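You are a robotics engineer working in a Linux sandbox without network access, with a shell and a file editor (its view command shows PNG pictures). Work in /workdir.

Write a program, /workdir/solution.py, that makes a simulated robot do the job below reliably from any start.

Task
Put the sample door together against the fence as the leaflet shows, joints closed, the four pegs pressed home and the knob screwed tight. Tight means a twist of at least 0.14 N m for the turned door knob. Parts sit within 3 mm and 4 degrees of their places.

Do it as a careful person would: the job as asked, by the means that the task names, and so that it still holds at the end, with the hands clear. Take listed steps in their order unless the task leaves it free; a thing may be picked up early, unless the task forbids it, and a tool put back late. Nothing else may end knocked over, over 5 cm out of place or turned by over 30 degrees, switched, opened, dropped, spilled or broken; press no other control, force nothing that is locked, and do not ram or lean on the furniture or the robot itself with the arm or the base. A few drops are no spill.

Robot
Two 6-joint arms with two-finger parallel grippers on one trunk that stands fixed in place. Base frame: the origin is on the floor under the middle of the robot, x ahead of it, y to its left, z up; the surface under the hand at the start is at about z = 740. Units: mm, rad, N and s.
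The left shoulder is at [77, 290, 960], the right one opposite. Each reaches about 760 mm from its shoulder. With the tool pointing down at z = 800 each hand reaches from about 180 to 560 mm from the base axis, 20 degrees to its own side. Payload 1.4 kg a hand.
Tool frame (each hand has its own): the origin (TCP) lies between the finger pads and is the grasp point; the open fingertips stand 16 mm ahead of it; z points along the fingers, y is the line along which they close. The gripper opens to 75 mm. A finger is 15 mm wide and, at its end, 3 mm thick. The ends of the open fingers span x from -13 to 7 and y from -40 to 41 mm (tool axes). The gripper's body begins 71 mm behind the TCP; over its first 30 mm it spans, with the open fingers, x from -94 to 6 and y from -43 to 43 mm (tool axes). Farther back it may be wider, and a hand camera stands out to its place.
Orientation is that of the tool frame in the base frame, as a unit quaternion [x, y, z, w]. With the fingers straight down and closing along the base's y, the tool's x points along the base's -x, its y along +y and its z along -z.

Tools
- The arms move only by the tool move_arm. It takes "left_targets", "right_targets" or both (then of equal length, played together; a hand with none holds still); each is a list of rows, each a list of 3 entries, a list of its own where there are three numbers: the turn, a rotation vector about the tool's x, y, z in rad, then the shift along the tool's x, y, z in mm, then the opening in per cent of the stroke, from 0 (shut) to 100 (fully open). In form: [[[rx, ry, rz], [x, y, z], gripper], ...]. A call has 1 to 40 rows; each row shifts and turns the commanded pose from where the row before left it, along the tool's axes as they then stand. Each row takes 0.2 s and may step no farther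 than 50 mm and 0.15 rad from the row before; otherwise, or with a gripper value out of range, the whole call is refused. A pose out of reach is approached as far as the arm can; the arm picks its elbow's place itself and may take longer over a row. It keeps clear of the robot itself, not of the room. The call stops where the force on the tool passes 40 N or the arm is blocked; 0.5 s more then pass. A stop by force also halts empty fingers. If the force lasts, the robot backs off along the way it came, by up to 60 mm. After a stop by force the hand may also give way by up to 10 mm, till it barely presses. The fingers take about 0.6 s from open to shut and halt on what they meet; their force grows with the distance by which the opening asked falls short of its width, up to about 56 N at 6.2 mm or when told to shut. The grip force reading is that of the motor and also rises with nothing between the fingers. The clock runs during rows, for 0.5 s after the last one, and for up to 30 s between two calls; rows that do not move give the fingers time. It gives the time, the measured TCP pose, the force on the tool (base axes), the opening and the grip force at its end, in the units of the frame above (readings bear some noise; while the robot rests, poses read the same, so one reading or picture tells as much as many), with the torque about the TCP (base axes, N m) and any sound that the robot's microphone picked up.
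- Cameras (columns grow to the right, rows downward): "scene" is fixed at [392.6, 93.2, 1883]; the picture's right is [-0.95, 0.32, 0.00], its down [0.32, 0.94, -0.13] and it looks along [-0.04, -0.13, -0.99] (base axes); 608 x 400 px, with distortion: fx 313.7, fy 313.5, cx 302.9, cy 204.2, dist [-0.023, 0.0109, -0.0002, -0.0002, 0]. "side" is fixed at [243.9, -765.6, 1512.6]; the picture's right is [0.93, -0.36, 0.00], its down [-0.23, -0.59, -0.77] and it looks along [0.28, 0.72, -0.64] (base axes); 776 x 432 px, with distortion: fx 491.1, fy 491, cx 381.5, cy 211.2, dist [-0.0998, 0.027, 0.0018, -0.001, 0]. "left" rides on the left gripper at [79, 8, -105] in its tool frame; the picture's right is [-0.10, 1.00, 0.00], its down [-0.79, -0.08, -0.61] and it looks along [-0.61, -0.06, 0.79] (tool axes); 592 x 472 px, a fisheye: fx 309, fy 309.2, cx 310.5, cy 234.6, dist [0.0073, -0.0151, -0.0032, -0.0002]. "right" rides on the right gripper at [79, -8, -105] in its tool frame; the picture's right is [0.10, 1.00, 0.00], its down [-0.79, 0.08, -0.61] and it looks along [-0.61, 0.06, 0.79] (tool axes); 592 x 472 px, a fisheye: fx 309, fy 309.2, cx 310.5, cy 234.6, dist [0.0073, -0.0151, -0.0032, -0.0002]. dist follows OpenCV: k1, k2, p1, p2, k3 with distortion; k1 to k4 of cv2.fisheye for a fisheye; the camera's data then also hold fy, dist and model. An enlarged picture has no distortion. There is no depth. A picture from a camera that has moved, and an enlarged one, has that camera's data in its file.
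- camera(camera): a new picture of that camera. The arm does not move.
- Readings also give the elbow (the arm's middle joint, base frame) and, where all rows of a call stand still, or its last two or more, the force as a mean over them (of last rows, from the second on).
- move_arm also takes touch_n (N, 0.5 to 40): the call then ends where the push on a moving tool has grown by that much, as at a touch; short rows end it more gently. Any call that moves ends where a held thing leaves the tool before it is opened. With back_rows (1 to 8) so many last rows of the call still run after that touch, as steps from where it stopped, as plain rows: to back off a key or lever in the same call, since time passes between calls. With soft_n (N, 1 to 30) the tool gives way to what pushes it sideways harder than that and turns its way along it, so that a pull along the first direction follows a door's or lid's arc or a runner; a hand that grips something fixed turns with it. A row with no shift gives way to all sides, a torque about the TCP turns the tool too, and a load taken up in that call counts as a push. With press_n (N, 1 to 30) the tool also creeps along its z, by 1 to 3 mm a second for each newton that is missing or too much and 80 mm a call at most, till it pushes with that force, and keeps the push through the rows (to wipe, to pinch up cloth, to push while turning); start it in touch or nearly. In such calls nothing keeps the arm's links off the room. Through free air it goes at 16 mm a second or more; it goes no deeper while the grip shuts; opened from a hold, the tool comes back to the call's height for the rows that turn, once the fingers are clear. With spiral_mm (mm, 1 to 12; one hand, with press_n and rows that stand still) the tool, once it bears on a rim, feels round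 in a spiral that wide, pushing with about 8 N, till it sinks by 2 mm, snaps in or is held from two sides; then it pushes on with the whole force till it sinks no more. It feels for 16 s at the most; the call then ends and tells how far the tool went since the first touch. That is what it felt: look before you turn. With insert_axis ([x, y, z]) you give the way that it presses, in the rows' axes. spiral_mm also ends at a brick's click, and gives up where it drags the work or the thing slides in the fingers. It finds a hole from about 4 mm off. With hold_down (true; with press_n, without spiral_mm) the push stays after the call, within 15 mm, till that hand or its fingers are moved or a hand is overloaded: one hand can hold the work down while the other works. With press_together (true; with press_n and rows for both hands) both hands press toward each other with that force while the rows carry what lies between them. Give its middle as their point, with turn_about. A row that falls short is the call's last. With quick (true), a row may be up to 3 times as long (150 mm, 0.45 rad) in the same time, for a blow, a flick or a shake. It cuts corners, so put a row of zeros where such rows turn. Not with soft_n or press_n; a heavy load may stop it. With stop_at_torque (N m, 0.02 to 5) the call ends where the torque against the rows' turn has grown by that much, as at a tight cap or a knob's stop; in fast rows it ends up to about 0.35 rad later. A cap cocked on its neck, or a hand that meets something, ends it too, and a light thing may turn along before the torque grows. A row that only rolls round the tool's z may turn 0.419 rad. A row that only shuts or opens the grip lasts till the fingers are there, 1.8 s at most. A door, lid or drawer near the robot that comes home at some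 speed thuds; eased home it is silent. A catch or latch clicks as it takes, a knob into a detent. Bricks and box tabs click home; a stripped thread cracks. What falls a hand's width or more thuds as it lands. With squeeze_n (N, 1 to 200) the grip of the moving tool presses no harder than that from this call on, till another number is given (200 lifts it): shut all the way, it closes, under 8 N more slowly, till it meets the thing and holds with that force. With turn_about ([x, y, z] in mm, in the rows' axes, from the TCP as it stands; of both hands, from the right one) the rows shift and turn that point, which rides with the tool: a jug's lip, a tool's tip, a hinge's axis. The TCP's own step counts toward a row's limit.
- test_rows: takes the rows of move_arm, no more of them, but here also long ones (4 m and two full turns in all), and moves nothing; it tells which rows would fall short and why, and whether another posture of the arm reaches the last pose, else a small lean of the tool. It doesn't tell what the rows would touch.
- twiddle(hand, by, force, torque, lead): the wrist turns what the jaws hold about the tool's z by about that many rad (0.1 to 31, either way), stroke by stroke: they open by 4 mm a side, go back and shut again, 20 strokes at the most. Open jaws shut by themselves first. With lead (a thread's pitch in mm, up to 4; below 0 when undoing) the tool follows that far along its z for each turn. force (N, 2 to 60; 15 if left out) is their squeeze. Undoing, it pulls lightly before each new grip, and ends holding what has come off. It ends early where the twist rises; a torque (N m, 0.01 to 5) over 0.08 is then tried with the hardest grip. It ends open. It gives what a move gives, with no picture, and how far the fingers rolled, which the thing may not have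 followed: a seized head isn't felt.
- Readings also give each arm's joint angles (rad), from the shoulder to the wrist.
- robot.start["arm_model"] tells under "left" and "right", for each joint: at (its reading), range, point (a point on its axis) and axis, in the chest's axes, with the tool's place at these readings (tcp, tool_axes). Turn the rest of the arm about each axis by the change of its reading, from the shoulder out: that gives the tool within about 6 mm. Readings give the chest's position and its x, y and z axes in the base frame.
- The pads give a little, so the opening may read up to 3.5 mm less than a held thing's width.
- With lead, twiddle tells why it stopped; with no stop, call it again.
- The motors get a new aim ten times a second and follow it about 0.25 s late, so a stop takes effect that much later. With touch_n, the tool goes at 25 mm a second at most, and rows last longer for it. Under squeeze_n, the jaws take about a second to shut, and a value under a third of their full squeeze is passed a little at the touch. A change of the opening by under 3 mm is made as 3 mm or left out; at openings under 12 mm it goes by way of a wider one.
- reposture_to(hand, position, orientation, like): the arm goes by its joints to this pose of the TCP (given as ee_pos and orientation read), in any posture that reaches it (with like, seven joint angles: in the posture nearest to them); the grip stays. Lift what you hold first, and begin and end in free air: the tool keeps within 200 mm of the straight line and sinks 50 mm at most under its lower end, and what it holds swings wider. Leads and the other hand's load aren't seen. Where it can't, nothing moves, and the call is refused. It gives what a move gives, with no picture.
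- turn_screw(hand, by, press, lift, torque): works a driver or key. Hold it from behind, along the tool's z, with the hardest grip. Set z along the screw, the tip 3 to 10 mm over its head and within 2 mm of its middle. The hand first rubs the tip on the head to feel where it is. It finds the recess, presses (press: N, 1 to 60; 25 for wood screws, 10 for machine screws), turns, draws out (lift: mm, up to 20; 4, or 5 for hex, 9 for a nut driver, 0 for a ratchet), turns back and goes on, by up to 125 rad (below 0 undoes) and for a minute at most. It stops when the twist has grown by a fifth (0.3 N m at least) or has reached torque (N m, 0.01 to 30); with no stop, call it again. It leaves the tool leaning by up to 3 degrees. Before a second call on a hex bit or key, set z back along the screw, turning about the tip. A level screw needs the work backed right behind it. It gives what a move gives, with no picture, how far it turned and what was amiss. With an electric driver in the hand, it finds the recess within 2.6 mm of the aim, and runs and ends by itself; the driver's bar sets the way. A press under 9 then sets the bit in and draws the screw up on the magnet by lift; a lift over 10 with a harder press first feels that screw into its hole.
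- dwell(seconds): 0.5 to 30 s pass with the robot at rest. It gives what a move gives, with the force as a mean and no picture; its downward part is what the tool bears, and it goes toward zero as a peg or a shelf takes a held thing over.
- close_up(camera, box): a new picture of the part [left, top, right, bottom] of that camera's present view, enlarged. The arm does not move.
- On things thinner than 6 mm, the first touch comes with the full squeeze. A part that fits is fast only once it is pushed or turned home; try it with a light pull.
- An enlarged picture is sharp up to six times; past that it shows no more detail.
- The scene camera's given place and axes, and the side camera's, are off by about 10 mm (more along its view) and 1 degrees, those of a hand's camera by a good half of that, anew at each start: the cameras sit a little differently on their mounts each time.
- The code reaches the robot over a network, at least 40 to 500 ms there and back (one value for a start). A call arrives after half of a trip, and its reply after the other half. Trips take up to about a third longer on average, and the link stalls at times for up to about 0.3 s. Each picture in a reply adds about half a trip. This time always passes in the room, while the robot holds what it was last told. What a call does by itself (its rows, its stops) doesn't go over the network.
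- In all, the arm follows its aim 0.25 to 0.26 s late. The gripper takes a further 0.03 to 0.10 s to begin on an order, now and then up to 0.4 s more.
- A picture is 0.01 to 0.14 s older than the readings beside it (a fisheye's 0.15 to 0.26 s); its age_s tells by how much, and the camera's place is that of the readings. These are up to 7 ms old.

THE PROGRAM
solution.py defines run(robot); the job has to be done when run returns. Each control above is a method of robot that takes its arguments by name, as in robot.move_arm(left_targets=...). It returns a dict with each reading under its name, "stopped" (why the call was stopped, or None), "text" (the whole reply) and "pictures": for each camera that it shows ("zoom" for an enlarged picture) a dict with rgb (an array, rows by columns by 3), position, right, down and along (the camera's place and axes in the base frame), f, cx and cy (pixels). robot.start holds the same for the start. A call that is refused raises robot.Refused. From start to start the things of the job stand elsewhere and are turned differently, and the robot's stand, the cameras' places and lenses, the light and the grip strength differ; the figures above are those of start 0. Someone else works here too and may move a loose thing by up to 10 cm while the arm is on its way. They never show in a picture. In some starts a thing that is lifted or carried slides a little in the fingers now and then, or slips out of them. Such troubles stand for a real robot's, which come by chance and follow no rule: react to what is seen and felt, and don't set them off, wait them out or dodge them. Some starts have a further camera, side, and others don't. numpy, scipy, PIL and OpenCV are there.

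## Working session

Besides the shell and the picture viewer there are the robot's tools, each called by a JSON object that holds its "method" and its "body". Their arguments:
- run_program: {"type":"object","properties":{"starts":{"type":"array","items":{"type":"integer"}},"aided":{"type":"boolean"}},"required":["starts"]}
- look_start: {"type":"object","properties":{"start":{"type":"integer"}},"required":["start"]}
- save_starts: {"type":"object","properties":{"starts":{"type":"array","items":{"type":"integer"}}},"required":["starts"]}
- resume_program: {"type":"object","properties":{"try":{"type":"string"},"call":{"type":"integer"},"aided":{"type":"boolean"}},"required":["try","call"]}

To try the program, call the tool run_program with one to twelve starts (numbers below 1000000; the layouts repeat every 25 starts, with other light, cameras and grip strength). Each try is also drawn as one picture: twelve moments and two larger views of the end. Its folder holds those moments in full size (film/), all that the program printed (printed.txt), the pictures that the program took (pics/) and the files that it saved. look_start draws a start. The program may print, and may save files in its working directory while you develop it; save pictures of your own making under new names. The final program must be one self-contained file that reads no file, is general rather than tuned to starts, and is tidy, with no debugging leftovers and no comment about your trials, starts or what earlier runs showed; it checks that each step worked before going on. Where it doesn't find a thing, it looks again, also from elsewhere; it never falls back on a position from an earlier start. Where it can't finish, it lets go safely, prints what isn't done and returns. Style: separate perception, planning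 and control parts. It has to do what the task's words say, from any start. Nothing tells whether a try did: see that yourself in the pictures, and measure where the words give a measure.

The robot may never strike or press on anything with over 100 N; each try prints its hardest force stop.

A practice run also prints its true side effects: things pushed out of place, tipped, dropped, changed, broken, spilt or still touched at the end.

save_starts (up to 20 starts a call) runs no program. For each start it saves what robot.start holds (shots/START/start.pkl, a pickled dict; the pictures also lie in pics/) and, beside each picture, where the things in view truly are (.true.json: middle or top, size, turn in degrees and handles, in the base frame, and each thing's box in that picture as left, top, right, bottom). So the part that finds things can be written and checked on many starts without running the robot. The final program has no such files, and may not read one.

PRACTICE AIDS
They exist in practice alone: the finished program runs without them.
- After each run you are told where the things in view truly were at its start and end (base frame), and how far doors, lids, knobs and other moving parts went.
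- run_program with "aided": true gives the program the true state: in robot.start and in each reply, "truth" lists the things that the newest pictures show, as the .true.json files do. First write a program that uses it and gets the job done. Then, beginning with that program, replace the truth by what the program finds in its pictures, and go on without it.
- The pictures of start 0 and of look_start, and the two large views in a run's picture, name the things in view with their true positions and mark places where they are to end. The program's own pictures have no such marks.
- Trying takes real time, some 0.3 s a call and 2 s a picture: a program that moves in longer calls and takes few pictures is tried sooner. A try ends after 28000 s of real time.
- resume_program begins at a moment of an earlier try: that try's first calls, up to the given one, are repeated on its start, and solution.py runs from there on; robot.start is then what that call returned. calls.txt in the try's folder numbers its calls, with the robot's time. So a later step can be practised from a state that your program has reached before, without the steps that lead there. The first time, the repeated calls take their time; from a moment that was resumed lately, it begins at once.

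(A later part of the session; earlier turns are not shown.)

```bash
cd /workdir; cat src/40_planning.py
```

```text
# ----------------------------------------------------------------------------
# Planning: grips
# ----------------------------------------------------------------------------

DOWN = np.diag([-1.0, 1.0, -1.0])
FINGERTIP = 16.0
STROKE = 75.0
TRAVEL_HEIGHT = 50.0
FINGER_ROOM = 8.0
JOINT_ROOM = 0.06
LAYING_ROOM = 2.0
TURNING_TILT = 11
HAND = Shape([Solid(box((-94, 6), both(43), (-71, -101)), BLACK), Solid(box((60, 100), both(30), (-90, -125)), BLACK)],
             step=8)
SPINS = [flat(0, 0, angle) for angle in np.radians(np.arange(0, 360, 15))]


def pointing(x, y, z, yaw, tilt):
    """A tool pose with the fingertips over (x, y) and z above the ground, swung forward by tilt."""
    turn = rotation((0, 0, yaw)) @ rotation((0, -tilt, 0)) @ DOWN
    return pose((x, y, z + 6.5 * abs(math.sin(tilt))), turn) @ pose((0, 0, -FINGERTIP))


def raised(place, height):
    return shifted(place, z=height)


def facing(place, yaw):
    """A level pose at the same point."""
    return flat(*place[:2, 3], yaw, place[2, 3])


def levelled(place):
    """A flat part's pose, tipped level about its middle."""
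    middle = carry(place, (0, 0, THICKNESS / 2))
    return flat(*middle[:2], yaw_of(place), middle[2] - THICKNESS / 2)


def clamped(kind, hold):
    """How a part lies in the hand once the pads have shut on it: square to them and midway between."""
    if kind in FLAT_PARTS or abs(hold[1, 2]) > 0.7:
        axis = hold[:3, np.abs(hold[1, :2]).argmax() if kind in FLAT_PARTS else 2]
        turn = rotation(np.cross(axis * np.sign(axis[1]), (0, 1, 0)))
    else:
        turn = rotation(np.cross(hold[:3, 2], unit(hold[:3, 2] * (1, 0, 1))))
    middle = SHAPES[kind].middle
    return pose(carry(hold, middle) * (1, 0, 1), turn @ hold[:3, :3]) @ pose(-middle)


class Grip:
    """A way to hold or push a part: the tool's pose in the part's frame, the opening to come with and a cost."""

    def __init__(self, tool, width, cost, room=FINGER_ROOM):
        self.tool = tool
        self.width = width
        self.opening = width + 2 * room
        self.cost = cost


@functools.lru_cache(maxsize=None)
def flat_grips(kind, offsets=(0, -25, 25, -50, 50), tilts=(0, 10, 20, 30, 40), height=3, room=FINGER_ROOM):
    """Grips across a flat part, along its length and with the hand leaning along it."""
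    shape = SHAPES[kind]
    size = shape.high - shape.low
    along = 0.0 if size[0] > size[1] else math.pi / 2
    return [Grip(flat(*shape.middle[:2], yaw) @ pointing(offset + 7 * math.tan(tilt), 0, height, 0, tilt),
                 size[:2].min(), (offset / 45) ** 2 + 2 * (tilt - 0.1) ** 2 + (height - 3 + FINGER_ROOM - room) / 3, room)
            for yaw, offset, tilt in itertools.product((along, along + math.pi), offsets, np.radians(tilts))]


def awkward_grips(part):
    """Shallow and narrow grips for a flat part that is hemmed in, rolled with it if it leans."""
    tipped = inverse(levelled(part.pose)) @ part.pose
    grips = []
    for share in (0,) if is_level(part) else (0, 0.5, 1):
        for height, room in itertools.product((3, 6, 9), (8, 5, 3.5)):
            for grip in flat_grips(part.kind, (0, -35, 35, -65, 65), (0, 20, 35), height, room):
                tool = blend(pose((0, 0, 9)), tipped @ pose((0, 0, 9)), share) @ pose((0, 0, -9)) @ grip.tool
                section = carry(inverse(tool) @ tipped, part.shape.points)
                section = section[np.abs(section[:, 0]) < 12]
                across = section[section[:, 2] < FINGERTIP - 2, 1]
                if len(across) and np.ptp(across) > np.ptp(section[:, 1]) - 6:
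                    centred = tool @ pose((0, (section[:, 1].max() + section[:, 1].min()) / 2, 0))
                    grips.append(Grip(centred, np.ptp(section[:, 1]), grip.cost + 2 * lean_of(tipped) * (1 - share), room))
    return grips


def pinching(x, z, tilt, floor=0.0):
    """A tool pose with the pads on a point in the plane y = 0, as far as the floor allows."""
    height = max(z - 8.5 * math.cos(tilt) - 6.5 * abs(math.sin(tilt)), floor + 1.6)
    return pointing(x + 8.5 * math.sin(tilt), 0, height, 0, tilt)


@functools.lru_cache(maxsize=None)
def round_grips(kind, tilts):
    """Grips on the top of a peg, which leave its foot free to enter a hole, or round the head of the knob."""
    grips = []
    for yaw, tilt in itertools.product(np.radians((0, -30, 30, -60, 60, -90, 90)), np.radians(tilts)):
        tool = pointing(2.3 - 6.1 * math.cos(tilt), 0, 21, 0, tilt) if kind == "peg" else pinching(0, KNOB_HEAD, tilt)
        grips.append(Grip(flat(0, 0, yaw) @ tool, 8 if kind == "peg" else 31, yaw ** 2 + tilt ** 2))
    return grips


def fallen_grips(part, resting):
    """Grips on a round part that has fallen over, in which it can be put on the mat in a resting pose.

    They go across it, with the hand leaning along it, or on its ends; on the neck of a knob that is upside down.
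    """
    axis, size = part.pose[:3, 2], part.shape.high - part.shape.low
    along = math.atan2(axis[1], axis[0])
    if axis[2] < -0.9:
        ways = [(1, 22, yaw, 0) for yaw in np.radians(np.arange(0, 360, 30))]
    else:
        ways = [(size[2] - 7.5, size[0], along + math.pi, 0), (size[2] - 7.5, size[0], along, 3)]
        ways += [(size[2] / 2, size[2], along + turn, 0.5) for turn in both(math.pi / 2)]
    tilts = np.radians((-43, -39, -35, -20, 0, 20, 35, 40, 42, 44, 47, 50))
    grips = []
    for (height, width, yaw, cost), tilt, (shift, room) in itertools.product(ways, tilts, ((0, 8), (0, 4), (-4.5, 8), (4.5, 8))):
        x, y, z = carry(part.pose, (0, 0, height))
        tool = inverse(part.pose) @ flat(x, y, yaw) @ pinching(shift, z, tilt, part.bottom)
        if any(hand_fits(raised(resting, -KIT_HEIGHT) @ spin @ tool, width + 2 * room, []) for spin in SPINS):
            grips.append(Grip(tool, width, cost + 3 * tilt ** 2 + abs(shift) / 4 + (FINGER_ROOM - room) / 4, room))
    return grips


def on_its_side(kind):
    """The pose in which a round part is laid down, with a little room under it for the fingertips."""
    return raised(leaning_over(kind, math.pi / 2), LAYING_ROOM)


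def usual_grips(kind):
    return flat_grips(kind) if kind in FLAT_PARTS else round_grips(kind, (0, TURNING_TILT, 20, 28, 35))


@functools.lru_cache(maxsize=None)
def pushers(kind, side, along=0):
    """Ways to set the fingers against a flat part's +x or -x side: nearly shut on a rail's tenon, else wide open."""
    part = Body(kind, np.eye(4))
    aside, opening, tilts = (1, 12.0, (28, 35, 42)) if kind == "rail" else (along, STROKE, (15, 20, 25, 32, 40))
    grips = []
    for yaw, tilt in itertools.product((0, math.pi), np.radians(tilts)):
        tool = pointing(side * (part.shape.high[0] + 30), aside, 4.5, yaw, tilt)
        fingers = carry(tool, finger_shape(opening).points)
        fingers = fingers[fingers[:, 2] < THICKNESS]
        way = next(way for way in np.arange(0, 60, 0.25) if depth_in(part, fingers - (side * way, 0, 0)).max() > 0)
        grips.append(Grip(shifted(tool, x=-side * way), opening, 3 * (tilt - 0.55) ** 2, room=0))
    return grips


@functools.lru_cache(maxsize=None)
def tenon_grips(side):
    """Ways to take the tenon at a rail's +x or -x end between the fingertips."""
    return [Grip(pointing(side * 91, 1, 4, math.pi * (side > 0), tilt), 24, 3 * (tilt - 0.45) ** 2, room=13)
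            for tilt in np.radians((20, 27, 35))]


# ----------------------------------------------------------------------------
# Planning: which hand, which grip and by way of where
# ----------------------------------------------------------------------------

LANE = Body("lane", np.eye(4), shape=Shape([Solid(box((-165, FENCE_X), both(142), (-20, 40)), UNKNOWN)], step=500))


def room(points, bodies):
    """At least how far points lie from all these bodies."""
    centre = points.mean(axis=0)
    reach = np.linalg.norm(points - centre, axis=1).max() + 15
    near = [body for body in bodies
            if np.linalg.norm(body.middle - centre) < reach + np.linalg.norm(body.shape.high - body.shape.low) / 2]
    return min([15.0, points[:, 2].min() + KIT_HEIGHT] + [-depth_in(body, points).max() for body in near])


def outline_of(kind, place):
    """Points round a part, at a height where they meet the other things on the mat."""
    return carry(place, SHAPES[kind].points[::5] * (1, 1, 0) + (0, 0, 13.5))


def hand_fits(tool, opening, bodies):
    fingers = carry(tool, finger_shape(float(round(opening))).points[::3])
    return room(fingers, bodies) > 1.5 and room(carry(tool, HAND.points), bodies) > 10


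def grip_frame(arm, kind, place):
    """The frame that a part's grips are given in: level for a flat part, facing the arm for a round one that stands."""
    if kind in FLAT_PARTS:
        return levelled(place)
    return facing(place, arm.calibration.bearing(place)) if lean_of(place) < 0.6 else place


def strain(arm, kind, grips, places):
    """For each grip and place, a cost that grows as the joints near their ends, there or above it."""
    tools = np.array([grip_frame(arm, kind, place) for place in places]) @ np.array([grip.tool for grip in grips])[:, None]
    high = tools.copy()
    high[..., 2, 3] += TRAVEL_HEIGHT
    margins = arm.calibration.margins(np.array([tools, high]).reshape(-1, 4, 4)).reshape(2, *tools.shape[:2]).min(axis=0)
    costs = np.where(margins > JOINT_ROOM, 0.1 / np.maximum(margins, JOINT_ROOM) ** 1.3, np.inf)
    return costs + np.array([[grip.cost] for grip in grips]) + 0.4 * arm.parked


class Planner:
    """Chooses hands, grips and places for what the bench shows."""

    def __init__(self, arms, bench):
        self.arms = arms
        self.bench = bench

    def way(self, part, grips, places, arms=None):
        """The arm and grip that serve best at all these poses of a part, with room for the fingers; None if none does."""
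        bodies = self.bench.others(part)
        rated = [(cost, arm, grip) for arm in (arms or self.arms) if grips
                 for cost, grip in zip(strain(arm, part.kind, grips, places).max(axis=1), grips) if cost < np.inf]
        for _, arm, grip in sorted(rated, key=lambda option: option[0]):
            if all(hand_fits(grip_frame(arm, part.kind, place) @ grip.tool, grip.opening, bodies) for place in places):
                return arm, grip
        return None

    def sweep(self, arm, knob, tool):
        """The headings between which a hand can turn a knob: its left and right ends."""
        yaws = arm.calibration.bearing(knob) + np.radians(np.arange(-130, 131, 5))
        margins = arm.calibration.margins(np.array([facing(knob, yaw) @ tool for yaw in yaws]))
        runs = [list(run) for good, run in itertools.groupby(range(len(yaws)), lambda i: margins[i] > 0.12) if good]
        longest = max(runs, key=len, default=[0])
        return yaws[longest[-1]], yaws[longest[0]]

    def free_places(self, part, aside, lying):
        """Poses in which a part rests on the mat with room all round it; aside means out of the door's way."""
        bodies = self.bench.others(part) + [LANE] * aside
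        yaws = np.radians((0, 90, 180, 270) if part.kind in FLAT_PARTS else (90, 135, 180, 225, 270) if lying else (0,))
        resting = on_its_side(part.kind) if lying else np.eye(4)
        places = []
        for x, y, yaw in itertools.product(range(-120, 101, 20), range(-390, 391, 30), yaws):
            points = outline_of(part.kind, flat(x, y, yaw))
            if np.all(np.abs(points[:, :2]) < KIT_HALF - 4 - 30 * lying) and room(points, bodies) > 13:
                places.append(flat(x, y, yaw) @ resting)
        return places

    def leg(self, kind, arms, grips, ends, places):
        """For each place, the least cost of carrying a part between it and the ends in one grip."""
        costs = [np.full(len(places), np.inf)]
        for arm in arms:
            at_ends = strain(arm, kind, grips, ends).max(axis=1) if ends else np.array([grip.cost for grip in grips])
            best = [index for index in np.argsort(at_ends)[:12 if ends else 24] if at_ends[index] < np.inf]
            if best:
                costs += list(np.maximum(strain(arm, kind, [grips[index] for index in best], places), at_ends[best, None]))
        return np.min(costs, axis=0)

    def stopover(self, part, goal, aside, holder=None, lying=False):
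        """Where to set a part down so that it can go on to its goal: the arm, the grip and the place; None if nowhere.

        A round part that is in the hand may be thought of as spun about its axis.
        """
        if holder:
            spins = SPINS if part.kind in ROUND_PARTS else SPINS[:1]
            arms, grips, starts = [holder], [Grip(spin @ inverse(holder.hold), holder.opening, 0) for spin in spins], []
        else:
            arms, grips, starts = self.arms, usual_grips(part.kind), [part.pose]
        places = self.free_places(part, aside, lying)
        if not places:
            return None
        total = self.leg(part.kind, arms, grips, starts, places)
        total += np.minimum(self.leg(part.kind, self.arms, goal.grips, goal.places, places), 50)
        total += [sum(np.linalg.norm(gap(place, end)[:3]) for end in (part.pose, *goal.places[:1])) / 600 for place in places]
        plans = []
        for index in np.argsort(total)[:60 if holder else 15]:
            way = self.way(part, grips, [*starts, places[index]], arms) if total[index] < np.inf else None
            plans += [(*way, places[index])] if way else []
            about = [shifted(places[index], x, y, -LAYING_ROOM) for x in both(6) for y in both(6)]
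            if way and (not lying or self.way(part, goal.grips, about)):
                return plans[-1]
        return next(iter(plans), None)

    def parking(self, arm, goal, aside):
        """Where to set down what a hand holds. A round part that it can't stand up is laid so that it can be next."""
        part = arm.held
        plan = self.stopover(part, goal, aside, arm) or (aside and self.stopover(part, goal, False, arm))
        if plan or part.kind in FLAT_PARTS:
            return plan
        righting = fallen_grips(Body(part.kind, leaning_over(part.kind, math.pi / 2)), np.eye(4))
        return self.stopover(part, Goal([], righting), True, arm, lying=True)

    def fetch(self, part, goal, aside=False):
        """How to pick a part up: the arm, the grip and whether that grip serves at the goal; None if it can't be done."""
        if part.has_fallen:
            way = (self.way(part, fallen_grips(part, np.eye(4)), [part.pose])
                   or self.way(part, fallen_grips(part, on_its_side(part.kind)), [part.pose]))
            return way and (*way, False)
        if is_level(part):
            way = None if aside else self.way(part, goal.grips, [part.pose, *goal.places])
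            if way:
                return *way, True
            way = self.stopover(part, goal, aside)
            if way:
                return *way[:2], False
        way = self.way(part, awkward_grips(part) if part.kind in FLAT_PARTS else usual_grips(part.kind), [part.pose])
        return way and (*way, False)

    def drag(self, part, goal):
        """Where to draw a board or stile that lies out of reach: its side to draw by and the place; None if nowhere."""
        side = 1 if part.pose[0, 0] > 0 else -1
        best = None
        for distance in range(20, 141, 20):
            place = part.pose @ flat(-side * distance, 0)
            points = outline_of(part.kind, place)
            if room(points, self.bench.others(part)) < 6 or points[:, 0].min() < -KIT_HALF[0]:
                break
            if self.way(part, flat_grips(part.kind), [place]):
                best = side, place
                if self.way(part, flat_grips(part.kind, tilts=(0, 10, 20, 30)), [shifted(place, x=20), *goal.places]):
                    break
        return best


# ----------------------------------------------------------------------------
# Planning: the door
# ----------------------------------------------------------------------------

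class Goal:
    """The poses in which a part has to be held, and the grips that will do for that."""

    def __init__(self, places, grips):
        self.places = places
        self.grips = grips


class Slot:
    """Where a flat part belongs. It is set down at the entry and pushed along x; at the mouth it meets the frame."""

    def __init__(self, name, kind, place, entry, mouth):
        self.name = name
        self.kind = kind
        self.place = place
        self.entry = shifted(place, x=entry - place[0, 3])
        self.mouth = mouth
        self.rear = -1 if place[0, 0] > 0 else 1
        self.goal = Goal([self.entry], flat_grips(kind))

    def lacking(self, part):
        """How far a part is short of its place."""
        return self.place[0, 3] - part.pose[0, 3]

    def has_on_track(self, part):
        off = gap(self.place, part.pose)
        return (part.kind == self.kind and is_level(part) and np.all(np.abs(off[1:]) < spread(10, 8, 3)[1:])
                and self.entry[0, 3] - 15 < part.pose[0, 3] < self.place[0, 3] + 6)


SLOTS = [Slot("the grooved stile", "grooved stile", flat(112, 0), 76, 84),
         Slot("the right rail", "rail", flat(21, -111), -11, -3),
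         Slot("the left rail", "rail", flat(21, 111, math.pi), -11, -3),
         *(Slot(f"board {number + 1}", "board", flat(75 - 36 * number, 0), -103, -62) for number in range(4)),
         Slot("the tongued stile", "tongued stile", flat(-70, 0), -112, -97)]
GROOVED, RAILS, BOARDS, TONGUED = SLOTS[0], SLOTS[1:3], SLOTS[3:7], SLOTS[7]
HOLES = [(slot, side) for slot in (GROOVED, TONGUED) for side in both(1)]


class Door:
    """Tells from the bench how far the door has got."""

    def __init__(self, bench):
        self.bench = bench
        self.pegged = None

    def filled(self):
        """The part in each slot, or on its way in, up to the first empty slot."""
        if self.pegged:
            return self.pegged
        parts = {}
        for slot in SLOTS:
            found = [part for part in self.bench.parts if slot.has_on_track(part) and part not in parts.values()]
            if not found:
                break
            parts[slot] = min(found, key=slot.lacking)
        return parts

    def loose(self):
        filled = self.filled()
        placed = [*filled.values(), *self.bench.built_in]
        if TONGUED in filled:
            placed += [self.standing_at("peg", self.hole(slot, side, filled[slot])) for slot, side in HOLES]
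            placed.append(self.standing_at("knob", self.stud(filled[TONGUED])))
        return [part for part in self.bench.parts if part not in placed]

    def strays(self):
        """Loose parts that are in the door's way, or that lean on another part. The highest come first."""
        def leaning(part):
            others = self.bench.others(part, self.bench.kit)
            return not is_level(part) and room(carry(part.pose, part.shape.points), others) < 2 < part.middle[2] - 9
        found = [part for part in self.loose() if leaning(part) or depth_in(LANE, carry(part.pose, part.shape.points)).max() > 0]
        return sorted(found, key=lambda part: -part.middle[2])

    def tenon(self, slot, part, end):
        """The middle of the tip of a rail's front (1) or rear (-1) tenon."""
        return carry(part.pose, (-end * slot.rear * 99, 1, THICKNESS / 2))

    def middle_line(self, slot):
        """The y along which a slot's part has to come in."""
        parts = self.filled()
        if slot in RAILS and GROOVED in parts:
            return slot.place[1, 3] + parts[GROOVED].pose[1, 3]
        if slot is not GROOVED and all(rail in parts for rail in RAILS):
            return np.mean([self.tenon(rail, parts[rail], -1)[1] for rail in RAILS])
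        return slot.place[1, 3]

    def entry(self, slot):
        return shifted(slot.entry, y=self.middle_line(slot) - slot.entry[1, 3])

    def home(self, slot, part):
        """Where to push a part: to its place, but along its own line as long as it is short of the mouth."""
        stile = self.filled().get(GROOVED)
        if slot is TONGUED:
            return shifted(slot.place, y=self.middle_line(slot) if part.pose[0, 3] < slot.mouth + 12 else part.pose[1, 3])
        return slot.place if slot is GROOVED or stile is None else shifted(slot.place, y=stile.pose[1, 3])

    def hole(self, slot, side, stile=None):
        """The top of a peg's hole, in a stile that is in its place unless it is given."""
        inset = HOLE_INSET if slot is TONGUED else -HOLE_INSET
        return pose(carry(stile.pose if stile else slot.place, (inset, side * HOLE_Y, THICKNESS)))

    def stud(self, stile=None):
        return pose(carry(stile.pose if stile else TONGUED.place, (0, 0, STUD_TOP)))

    def standing_at(self, kind, place):
        """The peg that stands in a hole, or the knob on the stud; None if there is none."""
        for part in self.bench.of_kind(kind):
            off = part.pose[:3, 3] - place[:3, 3]
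            if not part.has_fallen and np.linalg.norm(off[:2]) < 6 and off[2] < -2:
                return part
        return None


class Seeker:
    """Where a hole or the stud may truly lie, relative to where it is seen."""

    CAPTURE = 0.85

    def __init__(self):
        self.spots = np.array(list(itertools.product(np.arange(-3, 3.1, 0.25), repeat=2)))
        self.chances = np.exp(-0.5 * np.square(self.spots / 0.8).sum(axis=1))

    def caught(self, offsets, blur):
        return ndtr((self.CAPTURE - np.linalg.norm(self.spots - offsets[..., None, :], axis=-1)) / blur)

    def best(self):
        return self.spots[np.argmax(self.caught(self.spots, 0.5) @ self.chances)]

    def missed(self, offset):
        self.chances *= 1 - 0.9 * self.caught(offset, 0.25)
```

```bash
cd /workdir; cat dev/harness.py dev/sol_full.py dev/show.sh dev/ed.py build.py; cat solution.py | head -20
```

```text
"""dev: logging hooks. use: from harness import *; hook(robot)"""
import sys; sys.path.insert(0,'/workdir/dev')
import lib
from lib import *
import traceback,os
class G: n=0; K=None; truth=[]; f=None; robot=None; calls=0; t=0; pics=True; stop=None
def log(*a):
    if G.f is None: G.f=open('log.txt','w')
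    print(f'[{G.calls}]',*a,file=G.f); G.f.flush()
def v(x,n=1): return '('+' '.join(f'{a:.{n}f}' for a in np.ravel(x))+')'
def ps(P): return v([*P[:3,3],np.degrees(yaw_of(P)),np.degrees(lean_of(P))])
def ts(T): return v([*T[:3,3],np.degrees(heading(T)),np.degrees(np.arccos(np.clip(-T[2,2],-1,1)))])
def es(e): return v(np.r_[e[:3],np.degrees(e[3:])])
class Logged:
    def __init__(s,r): s._r=r; s.start=r.start; s.Refused=r.Refused
    def __getattr__(s,name):
        f=getattr(s._r,name)
        def call(**k):
            out=f(**k); G.calls+=1; G.t=out.get('t',G.t)
            if 'truth' in out and out.get('pictures'): G.truth=out['truth']
            opts={a:b for a,b in k.items() if 'targets' not in a}
            opts.pop('squeeze_n',0)
            if out.get('stopped') or (name not in('camera','close_up') and opts): log(name,opts,'STOP:',out.get('stopped'),[(a,b) for a,b in out.items() if not any(a.startswith(p) for p in('left_','right_','chest','text','truth','pictures','stopped','left joints','right joints'))])
            elif any('heard' in a or 'sound' in a or 'reach' in a for a in out): log(name,[(a,b) for a,b in out.items() if 'heard' in a or 'sound' in a or 'reach' in a])
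            return out
        return call
def truth_of(part):
    if G.K is None: return ''
    c=[t for t in G.truth if KINDS.get(t['name'])==part.kind]
    if not c: return 'T?'
    t=min(c,key=lambda t:np.linalg.norm(carry(inverse(G.K),t['centre'])-part.middle))
    return 'T'+v([*(carry(inverse(G.K),t['centre'])-part.middle),wrap(np.radians(t['yaw']+(-90 if part.kind=='tongued stile' else 90)))*57.3,t['tilt']])
def trace(cls,name,show):
    f=getattr(cls,name)
    def g(self,*a,**k):
        n=G.calls
        try: r=f(self,*a,**k)
        except Trouble as e: log(name,'TROUBLE',e); raise
        s=show(self,r,G.calls-n,*a,**k)
        if s is not None: log(name,s)
        return r
    setattr(cls,name,g)
def show_look(b,r,n,arm,*unsure):
    view,fit=r; G.n+=1
    if G.pics: cv2.imwrite(f'v{G.n:03d}.jpg',draw(view,b.bodies+view.riders,1.5),[1,80])
    d=gap(arm.calibration.camera,view.pose); tool=view.pose@inverse(arm.mount); d=gap(arm.calibration.camera@inverse(arm.mount),tool)
    s=f'#{G.n} {arm.side[0]} {ts(tool)} sh {fit.share:.2f}/{fit.count} d{es(d)} n{n}'
    for p in list(unsure)+([arm.held] if arm.held else []): s+=f' | {p.kind[:7]} {ps(p.pose)} {fit.shares.get(p,-1):.2f}/{fit.counts.get(p,0)} {truth_of(p)}'
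    low=[f'{p.kind[:5]}{v(p.pose[:2,3],0)}{fit.shares[p]:.2f}/{fit.counts[p]}' for p in b.parts if fit.counts.get(p,0)>100 and fit.shares[p]<.4]
    return s+(' LOW '+' '.join(low) if low else '')
RAW=[]
def door(w): log('DOOR',' '.join(f'{p.kind[:5]}{ps(p.pose)}{truth_of(p)}' for p in w.bench.parts if abs(p.pose[1,3])<140))
def hook(robot):
    if 'truth' in robot.start:
        k=[t for t in robot.start['truth'] if 'kit' in t['name']]
        if k: G.K=flat(*k[0]['centre'][:2],0,757)
    trace(Bench,'look',show_look)
    trace(Bench,'survey',lambda b,r,n:' '.join(f'{p.kind[:7]}{ps(p.pose)}' for p in b.parts))
    trace(Bench,'inspect',lambda b,r,n,arm,p:f'{p.kind} {ps(p.pose)}')
    trace(Arm,'settle',lambda a,r,n,T,tol,point=(0,0,0),**k:f'{n}x left {es(a.error(T,point))}' if n else None)
    trace(Arm,'line',lambda a,r,n,T,*x,**k:f'{ts(T)} err {es(a.error(T))} F{v(a.reply[a.side+"_wrist_force"])}'+(f' load {ps(a.load)}' if a.held else '')+(f' f{v(x[1],0)}' if len(x)>1 and np.any(x[1]) else ''))
    trace(Arm,'push',lambda a,r,n,q,f,p:f'f{v(f,0)} F{v(a.reply[a.side+"_wrist_force"])} load {ps(a.load)}')
    trace(Arm,'dip',lambda a,r,n,d,p:f'{d:.1f} -> {ps(a.load) if a.held else ts(a.tool)}')
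    trace(Arm,'orbit',lambda a,r,n,s0,c,ang,*x,**k:f'{np.degrees(ang):.0f} -> {ts(a.tool)} lag{v(np.degrees(a.command-a.joints-a.lag.lead(a.joints,0)))} tw {a.twist:.2f} M{v(a.reply[a.side+"_torque"],2)} F{v(a.reply[a.side+"_wrist_force"])} w{a.opening} g{a.reply[a.side+"_gripper_force"]}'+(f' load {ps(a.load)}' if a.held else ''))
    trace(Arm,'swing',lambda a,r,n,T,*x,**k:f'{a.side[0]} {ts(T)} err {es(a.error(T))}')
    trace(Worker,'pick',lambda w,r,n,arm,p,g:f'{p.kind} opening {arm.opening} force {arm.reply[arm.side+"_gripper_force"]}')
    trace(Planner,'fetch',lambda w,r,n,p,*a:f'{p.kind} '+(f'{r[0].side} grip {ts(r[1].tool)} open {r[1].opening:.0f} final {r[2]}' if r else 'None'))
    trace(Seeker,'missed',lambda s,r,n,o:f'{v(o,2)} next {v(s.best(),2)}')
    run0=Arm.run; raw=open('raw.txt','w'); dg=lambda x:v(np.degrees(x),2)
    def run(a,path,force=None,point=TIP):
        q0=a.joints
        try: run0(a,path,force,point)
        finally: print(f'[{G.calls}]',a.side[0],len(path),'q',v(np.degrees(a.joints),1),'want',dg(path[-1]-q0),'miss',dg(a.joints-path[-1]),'lag',dg(a.command-a.joints),'bias',dg(a.lag.lead(a.joints,0)),'M',v(a.reply[a.side+'_torque'],2),'F',v(a.reply[a.side+'_wrist_force']),'el',v(a.reply[a.side+'_elbow'],0),'' if force is None else 'touch',file=raw,flush=True)
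    Arm.run=run
    adv=Job.advance
    def advance(j):
        if not j.bench.stale:
            G.step=getattr(G,'step',0)+1; st=j.next_step(); checkpoint(j,f'{G.calls}'); log('=====',st and st[0],f't={G.t:.0f} real={time.time()-G.t0:.0f}')
            if G.stop and G.stop(j,st): raise KeyError('stop')
        return adv(j)
    Job.advance=advance; G.t0=time.time()
    G.robot=Logged(robot); return G.robot
def guarded(f,robot):
    t=time.time()
    try: f(hook(robot))
    except Exception: log(traceback.format_exc()); print(traceback.format_exc()[-900:])
    print('real %.0f s, cpu %.0f s, looks %d'%(time.time()-t,time.process_time(),G.n))

class _P(pickle.Pickler):
    def persistent_id(s,o): return 'robot' if isinstance(o,Logged) else None
class _U(pickle.Unpickler):
    def persistent_load(s,i): return G.robot
def checkpoint(w,name):
    with open(f'cp_{name}.pkl','wb') as f: _P(f).dump((w,G.calls,G.K,G.n))
    door(w)
def restore(path):
    w,G.calls,G.K,G.n=_U(open('/workdir/runs/'+path,'rb')).load()
    b=w.bench; N={s.name:s for s in SLOTS}
    if getattr(w.door,'pegged',None): w.door.pegged={N[k.name]:p for k,p in w.door.pegged.items()}
    w.pushes=collections.Counter({N[k.name]:p for k,p in w.pushes.items()})
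    if not hasattr(w,'silent'): w.silent=collections.Counter()
    for a in w.worker.arms: a.snaps=getattr(a,'snaps',0)
    for p in w.bench.parts+[a.held for a in w.worker.arms if a.held]: p.shape=SHAPES[p.kind]
    if not hasattr(w,'begun'): w.begun=set()
    if not hasattr(b,'ties'):
        b.ties={}; b.built_in=set(); w.door.pegged=None; w.tight=False; f=w.door.filled()
        for sl in BOARDS:
            if sl in f and sl.lacking(f[sl])<3: b.tie(f[sl],f[GROOVED],f[GROOVED].pose@inverse(GROOVED.place)@sl.place)
        for sl,sd in HOLES if b.fastened else ():
            h=w.door.hole(sl,sd,f[sl]); p=w.door.standing_at('peg',h)
            if p in b.fastened: b.tie(p,f[sl],raised(h,-15)); w.door.pegged=f; b.built_in.update(f.values())
    return w
def pick_cp(robot,*paths):
    """the checkpoint whose time matches this resume"""
    def t(p):
        run,n=p.split(':'); return next(float(l.split()[1]) for l in open(f'/workdir/runs/{run}/calls.txt') if l.split()[0]==n)
    p=min(paths,key=lambda p:abs(t(p)-robot.start['t'])); return p.replace(':','/cp_')+'.pkl'
import sys; sys.path.insert(0,'/workdir/dev')
from harness import *
def run(robot): guarded(lambda r: Job(r).run(), robot)
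#!/bin/bash
# show.sh run from to [grep -v pattern]
awk -F'[][]' -v a=$2 -v b=$3 '$2>=a && $2<=b' /workdir/runs/$1/log.txt | grep -vE "DOOR|survey|inspect${4:+|$4}" | sed -E 's/ F\([^)]*\)//; s/ n[0-9] \|//; s/ d\(([^ ]+ [^ ]+ [^ ]+) [^)]*\)/ d(\1)/; s/ err \(([^ ]+ [^ ]+ [^ ]+) [^)]*\)/ e(\1)/; s/-0\.0/0/g; s/\.0([ )])/\1/g; s/; the commanded pose.*//' | cut -c1-${W:-170}
def sub(f,a,b,n=1):
    f='/workdir/'+f; s=open(f).read(); assert s.count(a)>=1,(f,a); open(f,'w').write(s.replace(a,b) if n==0 else s.replace(a,b,n))
def between(f,a,b,new):
    f='/workdir/'+f; s=open(f).read(); i=s.index(a); j=s.index(b,i) if b else len(s); open(f,'w').write(s[:i]+new+s[j:])
import glob,sys
out=''.join(open(f).read() for f in sorted(glob.glob('/workdir/src/*.py')))
open(sys.argv[1] if len(sys.argv)>1 else '/workdir/solution.py','w').write(out)
import sys; sys.path.insert(0,'/workdir/dev')
from exp_press import *
def run(robot): go(robot,pick_cp(robot,'037_start123:362','037_start108:436','037_start112:434'))
```

```bash
cd /workdir; for s in 101 102 103 104 105 108 112 113 115 119 123; do echo -n "$s: "; awk '/heard/ && /snap/ {f=1} /push f/ {if(f){match($0,/f\([^)]*\)/); printf "%s ", substr($0,RSTART,RLENGTH); f=0}} /fit_peg|=====.*peg/ {match($0,/peg [0-9]/); printf "|%s ", substr($0,RSTART+4,1)}' runs/037_start$s/log.txt | cut -c1-220; echo; done; grep -n "=====" runs/037_start106/log.txt | cut -c1-100
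```

```text
101: |1 f(1 0 -15) |2 f(9 -3 -30) |3 f(1 0 -18) |4 f(0 1 -15) 

102: |1 f(3 1 -15) |2 |2 

103: |1 |1 

104: |1 |1 

105: |1 f(2 0 -21) f(7 4 -21) |3 f(1 0 -21) |4 f(2 2 -18) 

108: |1 |1 

112: |1 

113: |1 f(2 1 -18) |2 f(3 -1 -18) |3 f(1 0 -12) |4 f(0 0 -9) 

115: |1 f(8 3 -21) |2 f(5 -2 -18) |3 f(5 3 -27) |4 f(2 3 -18) 

119: |1 f(10 3 -24) |2 |2 |2 

123: |1 

33:[34] ===== laying the right rail t=84 real=183
63:[61] ===== pushing the right rail home t=140 real=251
77:[74] ===== laying the left rail t=171 real=281
130:[128] ===== pushing the left rail home t=275 real=426
142:[138] ===== laying board 1 t=293 real=453
169:[162] ===== pushing board 1 home t=335 real=514
191:[182] ===== laying board 2 t=384 real=584
215:[203] ===== pushing board 2 home t=432 real=645
233:[219] ===== laying board 3 t=467 real=699
258:[241] ===== pushing board 3 home t=508 real=763
270:[251] ===== pushing board 3 home t=530 real=789
285:[268] ===== laying board 4 t=557 real=829
```

```bash
cd /workdir; W=210 dev/show.sh 037_start106 241 330 | head -90; cat runs/037_start106/printed.txt | head
```

```text
[241] look #66 l (-99 4.2 68.2 -90.1 9.4) sh 0.66/968 d(-0.1 -0.3 0) board (-103.3 1.9 0 0 0) 0.70/452 T(0.8 0.1 0 0 0)
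[241] ===== pushing board 3 home t=508 real=763
[242] swing l (-141.5 1.9 68.1 0 15) e(-2.4 1.7 -2)
[243] look #67 l (-138 0.1 70.6 0 15.6) sh 0.68/2378 d(1 -0.1 0.4) board (-102 1.8 0 0.1 0) 0.74/472 T(-0.5 0.2 0 0 0)
[245] line (-140.2 1.7 21.6 0.1 15) e(0.8 -0.3 0.3)
[246] line (-124.2 1.9 21.6 0.1 15) e(6.1 4.3 -4.4)
[247] line (-104.2 1.6 21.6 0.1 15) e(7.1 3.8 -7.9)
[248] line (-110.4 1.6 21.6 0.1 15) e(-16.4 7 -8) f(3 0 0)
[249] line (-98.8 -6.1 25.6 0.7 15) e(-0.5 -0.4 -1.4)
[250] line (-98.3 -5.8 68.2 0.8 15.6) e(-0.1 -0.2 -0.1)
[251] look #68 l (-97.8 -4.9 67.8 0.9 15.6) sh 0.72/2384 d(0.4 0.7 -0.5) board (-62 -2.1 0 0.8 0) 0.76/465 T(-0.5 3 0 1 0)
[251] ===== pushing board 3 home t=530 real=789
[252] swing l (-100.1 -2.6 68.2 0.8 25) e(-1 -0.5 -0.1)
[253] look #69 l (-99.9 -2.1 67.8 0.7 24.7) sh 0.74/2569 d(-0.8 0 -0.6) board (-62.1 1 0 0.8 0) 0.85/481 T(-0.4 0 0 1 0)
[255] line (-100.1 0.5 21.7 0.8 25) e(0.1 2.8 -2.2)
[260] settle 5x left (1.4 1 -0.9 -0.1 -0.5 0.3)
[261] line (-84.1 -0.5 21.7 0.7 25) e(3.1 3.6 -1.5)
[262] line (-64.1 -0.6 21.7 0.5 25) e(3.2 2.9 -3.4)
[263] line (-44.1 -0.8 21.7 0.2 25) e(2.4 2.3 -3.7)
[264] line (-29 -0.9 21.7 0 25) e(3.8 3.3 -3.8)
[265] line (-31.9 -0.9 21.7 0 25) e(-5.3 3.4 -4.9) f(8 0 0)
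[266] line (-32.3 -4.7 25.7 0.3 25) e(-2.5 -0.2 -1)
[267] line (-29.7 -4.4 68.3 0.1 24.9) e(-0.7 1 1)
[268] look #70 l (-29.2 -5.8 67.2 0.1 24.7) sh 0.78/1912 d(-0.2 -0.4 -0.1) board (3.9 -0.5 0 0 0) 0.78/478 T(-0.4 -0.5 0 0 0)
[268] ===== laying board 4 t=557 real=829
[268] fetch board None
[269] swing l (138.4 305.6 68 0.2 32) e(0.3 3.2 -0.5)
[270] look #71 l (136.7 301.6 68.3 -0.2 31.6) sh 0.71/757 d(-1.4 -0.9 -0.2) board (109.7 305.7 0 -0.2 0) 0.63/476 T(-0.2 -0.7 0 0 0)
[272] line (139.5 305.6 21.5 -0.2 32) e(-1.8 1.5 -0.3)
[274] settle 2x left (0 0.8 0.5 -0.3 -0.2 -0.1)
[275] line (123.5 304.7 21.5 -0.1 32) e(-3.3 0.3 -1.4)
[276] line (103.5 304.7 21.5 0.1 32) e(-7.4 -0.9 -4.9)
[277] line (117.6 305.6 25.5 0.1 32) e(-2.1 -0.2 -2)
[278] line (119.7 305.9 68 0 32.5) e(-1.3 -0.2 -1.4)
[279] look #72 l (120.9 306.2 69.5 0 32.7) sh 0.80/818 d(-0.1 0.2 0.2) board (92 306.5 0 0 0) 0.76/476 T(-0.5 -0.5 0 0 0)
[279] fetch board left grip (2.5 1.5 19.9 -90 10) open 57 final True
[280] swing l (94.5 308.1 67.9 -90 10) e(0.7 -3.6 -3.6)
[281] look #73 l (92.5 312.2 70.4 -89.4 10.1) sh 0.59/810 d(-1.3 0.5 -1.1) board (93.1 307.3 0 0.2 0) 0.57/456 T(-1.6 -1.3 0 0 0)
[283] line (95.5 308.9 41.9 -89.8 10) e(1 -2.7 -0.2)
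[284] look #74 l (94.8 311.6 42.2 -89.4 10) sh 0.68/616 d(0.2 0.1 0.1) board (93 307.2 0 0.3 0) 0.60/466 T(-1.5 -1.2 0 0 0)
[285] line (95.5 308.8 19.9 -89.7 10) e(0.4 -0.2 -0.7)
[287] look #75 l (95.4 308.8 20.4 -89.6 10.1) sh 0.92/131 d(-0.1 0.1 0.1) board (92.7 306.7 0 0.3 0.3) 0.54/391 T(-1.3 -0.7 0 0 0)
[287] pick board opening 40.5 force 50.0
[288] line (95.4 308.8 40.4 -89.6 10.1) e(3.4 -1 6.1) load (89.1 307.7 14 0.4 0.9)
[289] line (92 309.8 71.8 -89.4 10.1) e(-0.6 0.3 8) load (89.6 307.4 43.5 0.6 1.2)
[290] swing l (-100.4 3.2 71.3 -89.9 9.8) e(4.4 -8.4 0.1)
[291] look TROUBLE the kit doesn't show as expected in the left camera
[293] look TROUBLE the kit doesn't show as expected in the left camera
[294] dip 48.6 -> (-114.6 19.1 20 0 5.9)
[296] line (-113.8 20.8 68.6 -89.6 6.7) e(0.9 -0.6 -2.4)
[297] look TROUBLE the kit doesn't show as expected in the left camera
[298] swing l (-295.1 553.6 230.1 63.1 7.1) e(-1.7 1.5 1.6)
[302] fetch board left grip (2.5 1.5 19.9 -90 10) open 57 final False
[303] swing l (-112.1 20.6 68.9 -90 10) e(-3 -0.8 -0.6)
[304] look #76 l (-108.9 21.8 69.6 -89.2 9.9) sh 0.56/1138 d(0.2 0.4 0.2) board (-114.1 17.7 18.8 -0.2 0) 0.51/464 T(0.6 -0.7 -0.8 0 0)
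[306] line (-111.6 19.3 60.7 -90.2 10) e(-0.7 -1.4 0.2)
[307] look #77 l (-110.7 20.5 60.5 -90.2 9.7) sh 0.58/1051 d(0.2 -0.2 0.1) board (-114.1 17.8 18.7 -0.2 0) 0.52/460 T(0.6 -0.8 -0.7 0 0)
[308] line (-111.6 19.3 38.6 -90.2 10) e(-0.5 -0.7 0.4)
[310] look #78 l (-110.8 19.4 38 -90.2 10.3) sh 0.71/447 d(-0.1 -0.2 -0.1) board (-113.4 17.5 18.6 -0.2 0.2) 0.51/387 T(0.9 -0.5 -0.6 0 0)
[310] pick board opening 40.5 force 49.9
[311] line (-110.8 19.4 58 -90.2 10.3) e(0.2 -1.3 4.5) load (-113.7 18.9 34.1 -0.3 0.3)
[312] line (-110.9 20.7 80.5 -90.4 9.9) e(1 -1.1 3.2) load (-114.8 20.2 58 -0.6 0.8)
[313] look #79 l (-112.2 21.8 77 -90.7 9.4) sh 0.65/547 d(-0.3 0 -0.4) board (-115.2 20.4 57.5 -0.7 1.2) 0.50/393 T(0.6 -0.2 -0.4 -1 1) LOW rail(41 -173)0.19/109
[314] line (-112.2 21.8 84.9 -90.7 9.4) e(0.3 -1.4 3.7) load (-115.6 21.9 61.7 -0.9 1.4)
[315] swing l (-41.8 182.7 83.3 0 10.3) e(0.3 0.8 3.6)
[316] look #80 l (-41.7 181.9 79.5 -0.4 9.9) sh 0.71/925 d(0.4 -0.1 -0.1) board (-39.9 179 59.8 89.6 0.6) 0.51/392 T(-0.2 -0.6 0.2 90 0) LOW rail(26 -150)0.24/176
[317] line (-41.9 182.7 43.7 0 10.4) e(-0.3 0 0) load (-39.7 180.1 24 90.5 0.1)
[318] line (-41.9 182.7 25.2 0 10.4) e(0.7 -0.4 -0.9) load (-40.7 180.4 6.4 90.3 0.1)
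[319] look #81 l (-42.4 183.9 26.1 0.5 10.3) sh 0.63/446 d(0.2 0.8 0.1) board (-40.4 181.3 6.8 90.5 0.1) 0.48/389 T(0.4 -0.8 -0.8 91 0)
[320] settle 1x left (1.6 -2.1 0.9 0.2 0.7 -0.7)
[321] look #82 l (-42.7 183.8 21.9 0.6 10.9) sh 0.64/427 d(-0.6 -0.3 0) board (-40.5 181.2 2.7 90.6 0.8) 0.49/386 T(0.6 -0.7 -0.7 91 1)
[322] dip 3.3 -> (-40.6 181.6 2 90.5 0.7)
[323] dip 2.6 -> (-40.7 181.7 1.5 90.5 0.7)
[324] dip 2.1 -> (-40.7 181.7 1.4 90.5 0.7)
[326] line (-43.2 184.4 72.6 0.5 10.7) e(-0.4 -2.8 -1.5)
[327] look #83 l (-42.1 187 74.3 0.7 11.2) sh 0.65/1383 d(0.7 -0.3 0.1) board (-40.4 181.4 0 90.5 0) 0.52/444 T(0.4 -0.9 0 91 0) LOW rail(33 -168)0.11/141 rail(44 -177)0.36/107
[328] swing l (-293.6 552.9 230.2 62.9 7.2) e(4.1 1 -1.7)
While laying board 4: the kit doesn't show as expected in the left camera.
While clearing the grooved stile out of the way: no hand can take the grooved stile.
While clearing the grooved stile out of the way: no hand can take the grooved stile.
While clearing the grooved stile out of the way: no hand can take the grooved stile.
While clearing the grooved stile out of the way: no hand can take the grooved stile.
While clearing the grooved stile out of the way: no hand can take the grooved stile.
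While clearing the grooved stile out of the way: no hand can take the grooved stile.
While clearing the grooved stile out of the way: no hand can take the grooved stile.
While clearing the grooved stile out of the way: no hand can take the grooved stile.
While clearing the grooved stile out of the way: no hand can take the grooved stile.
```

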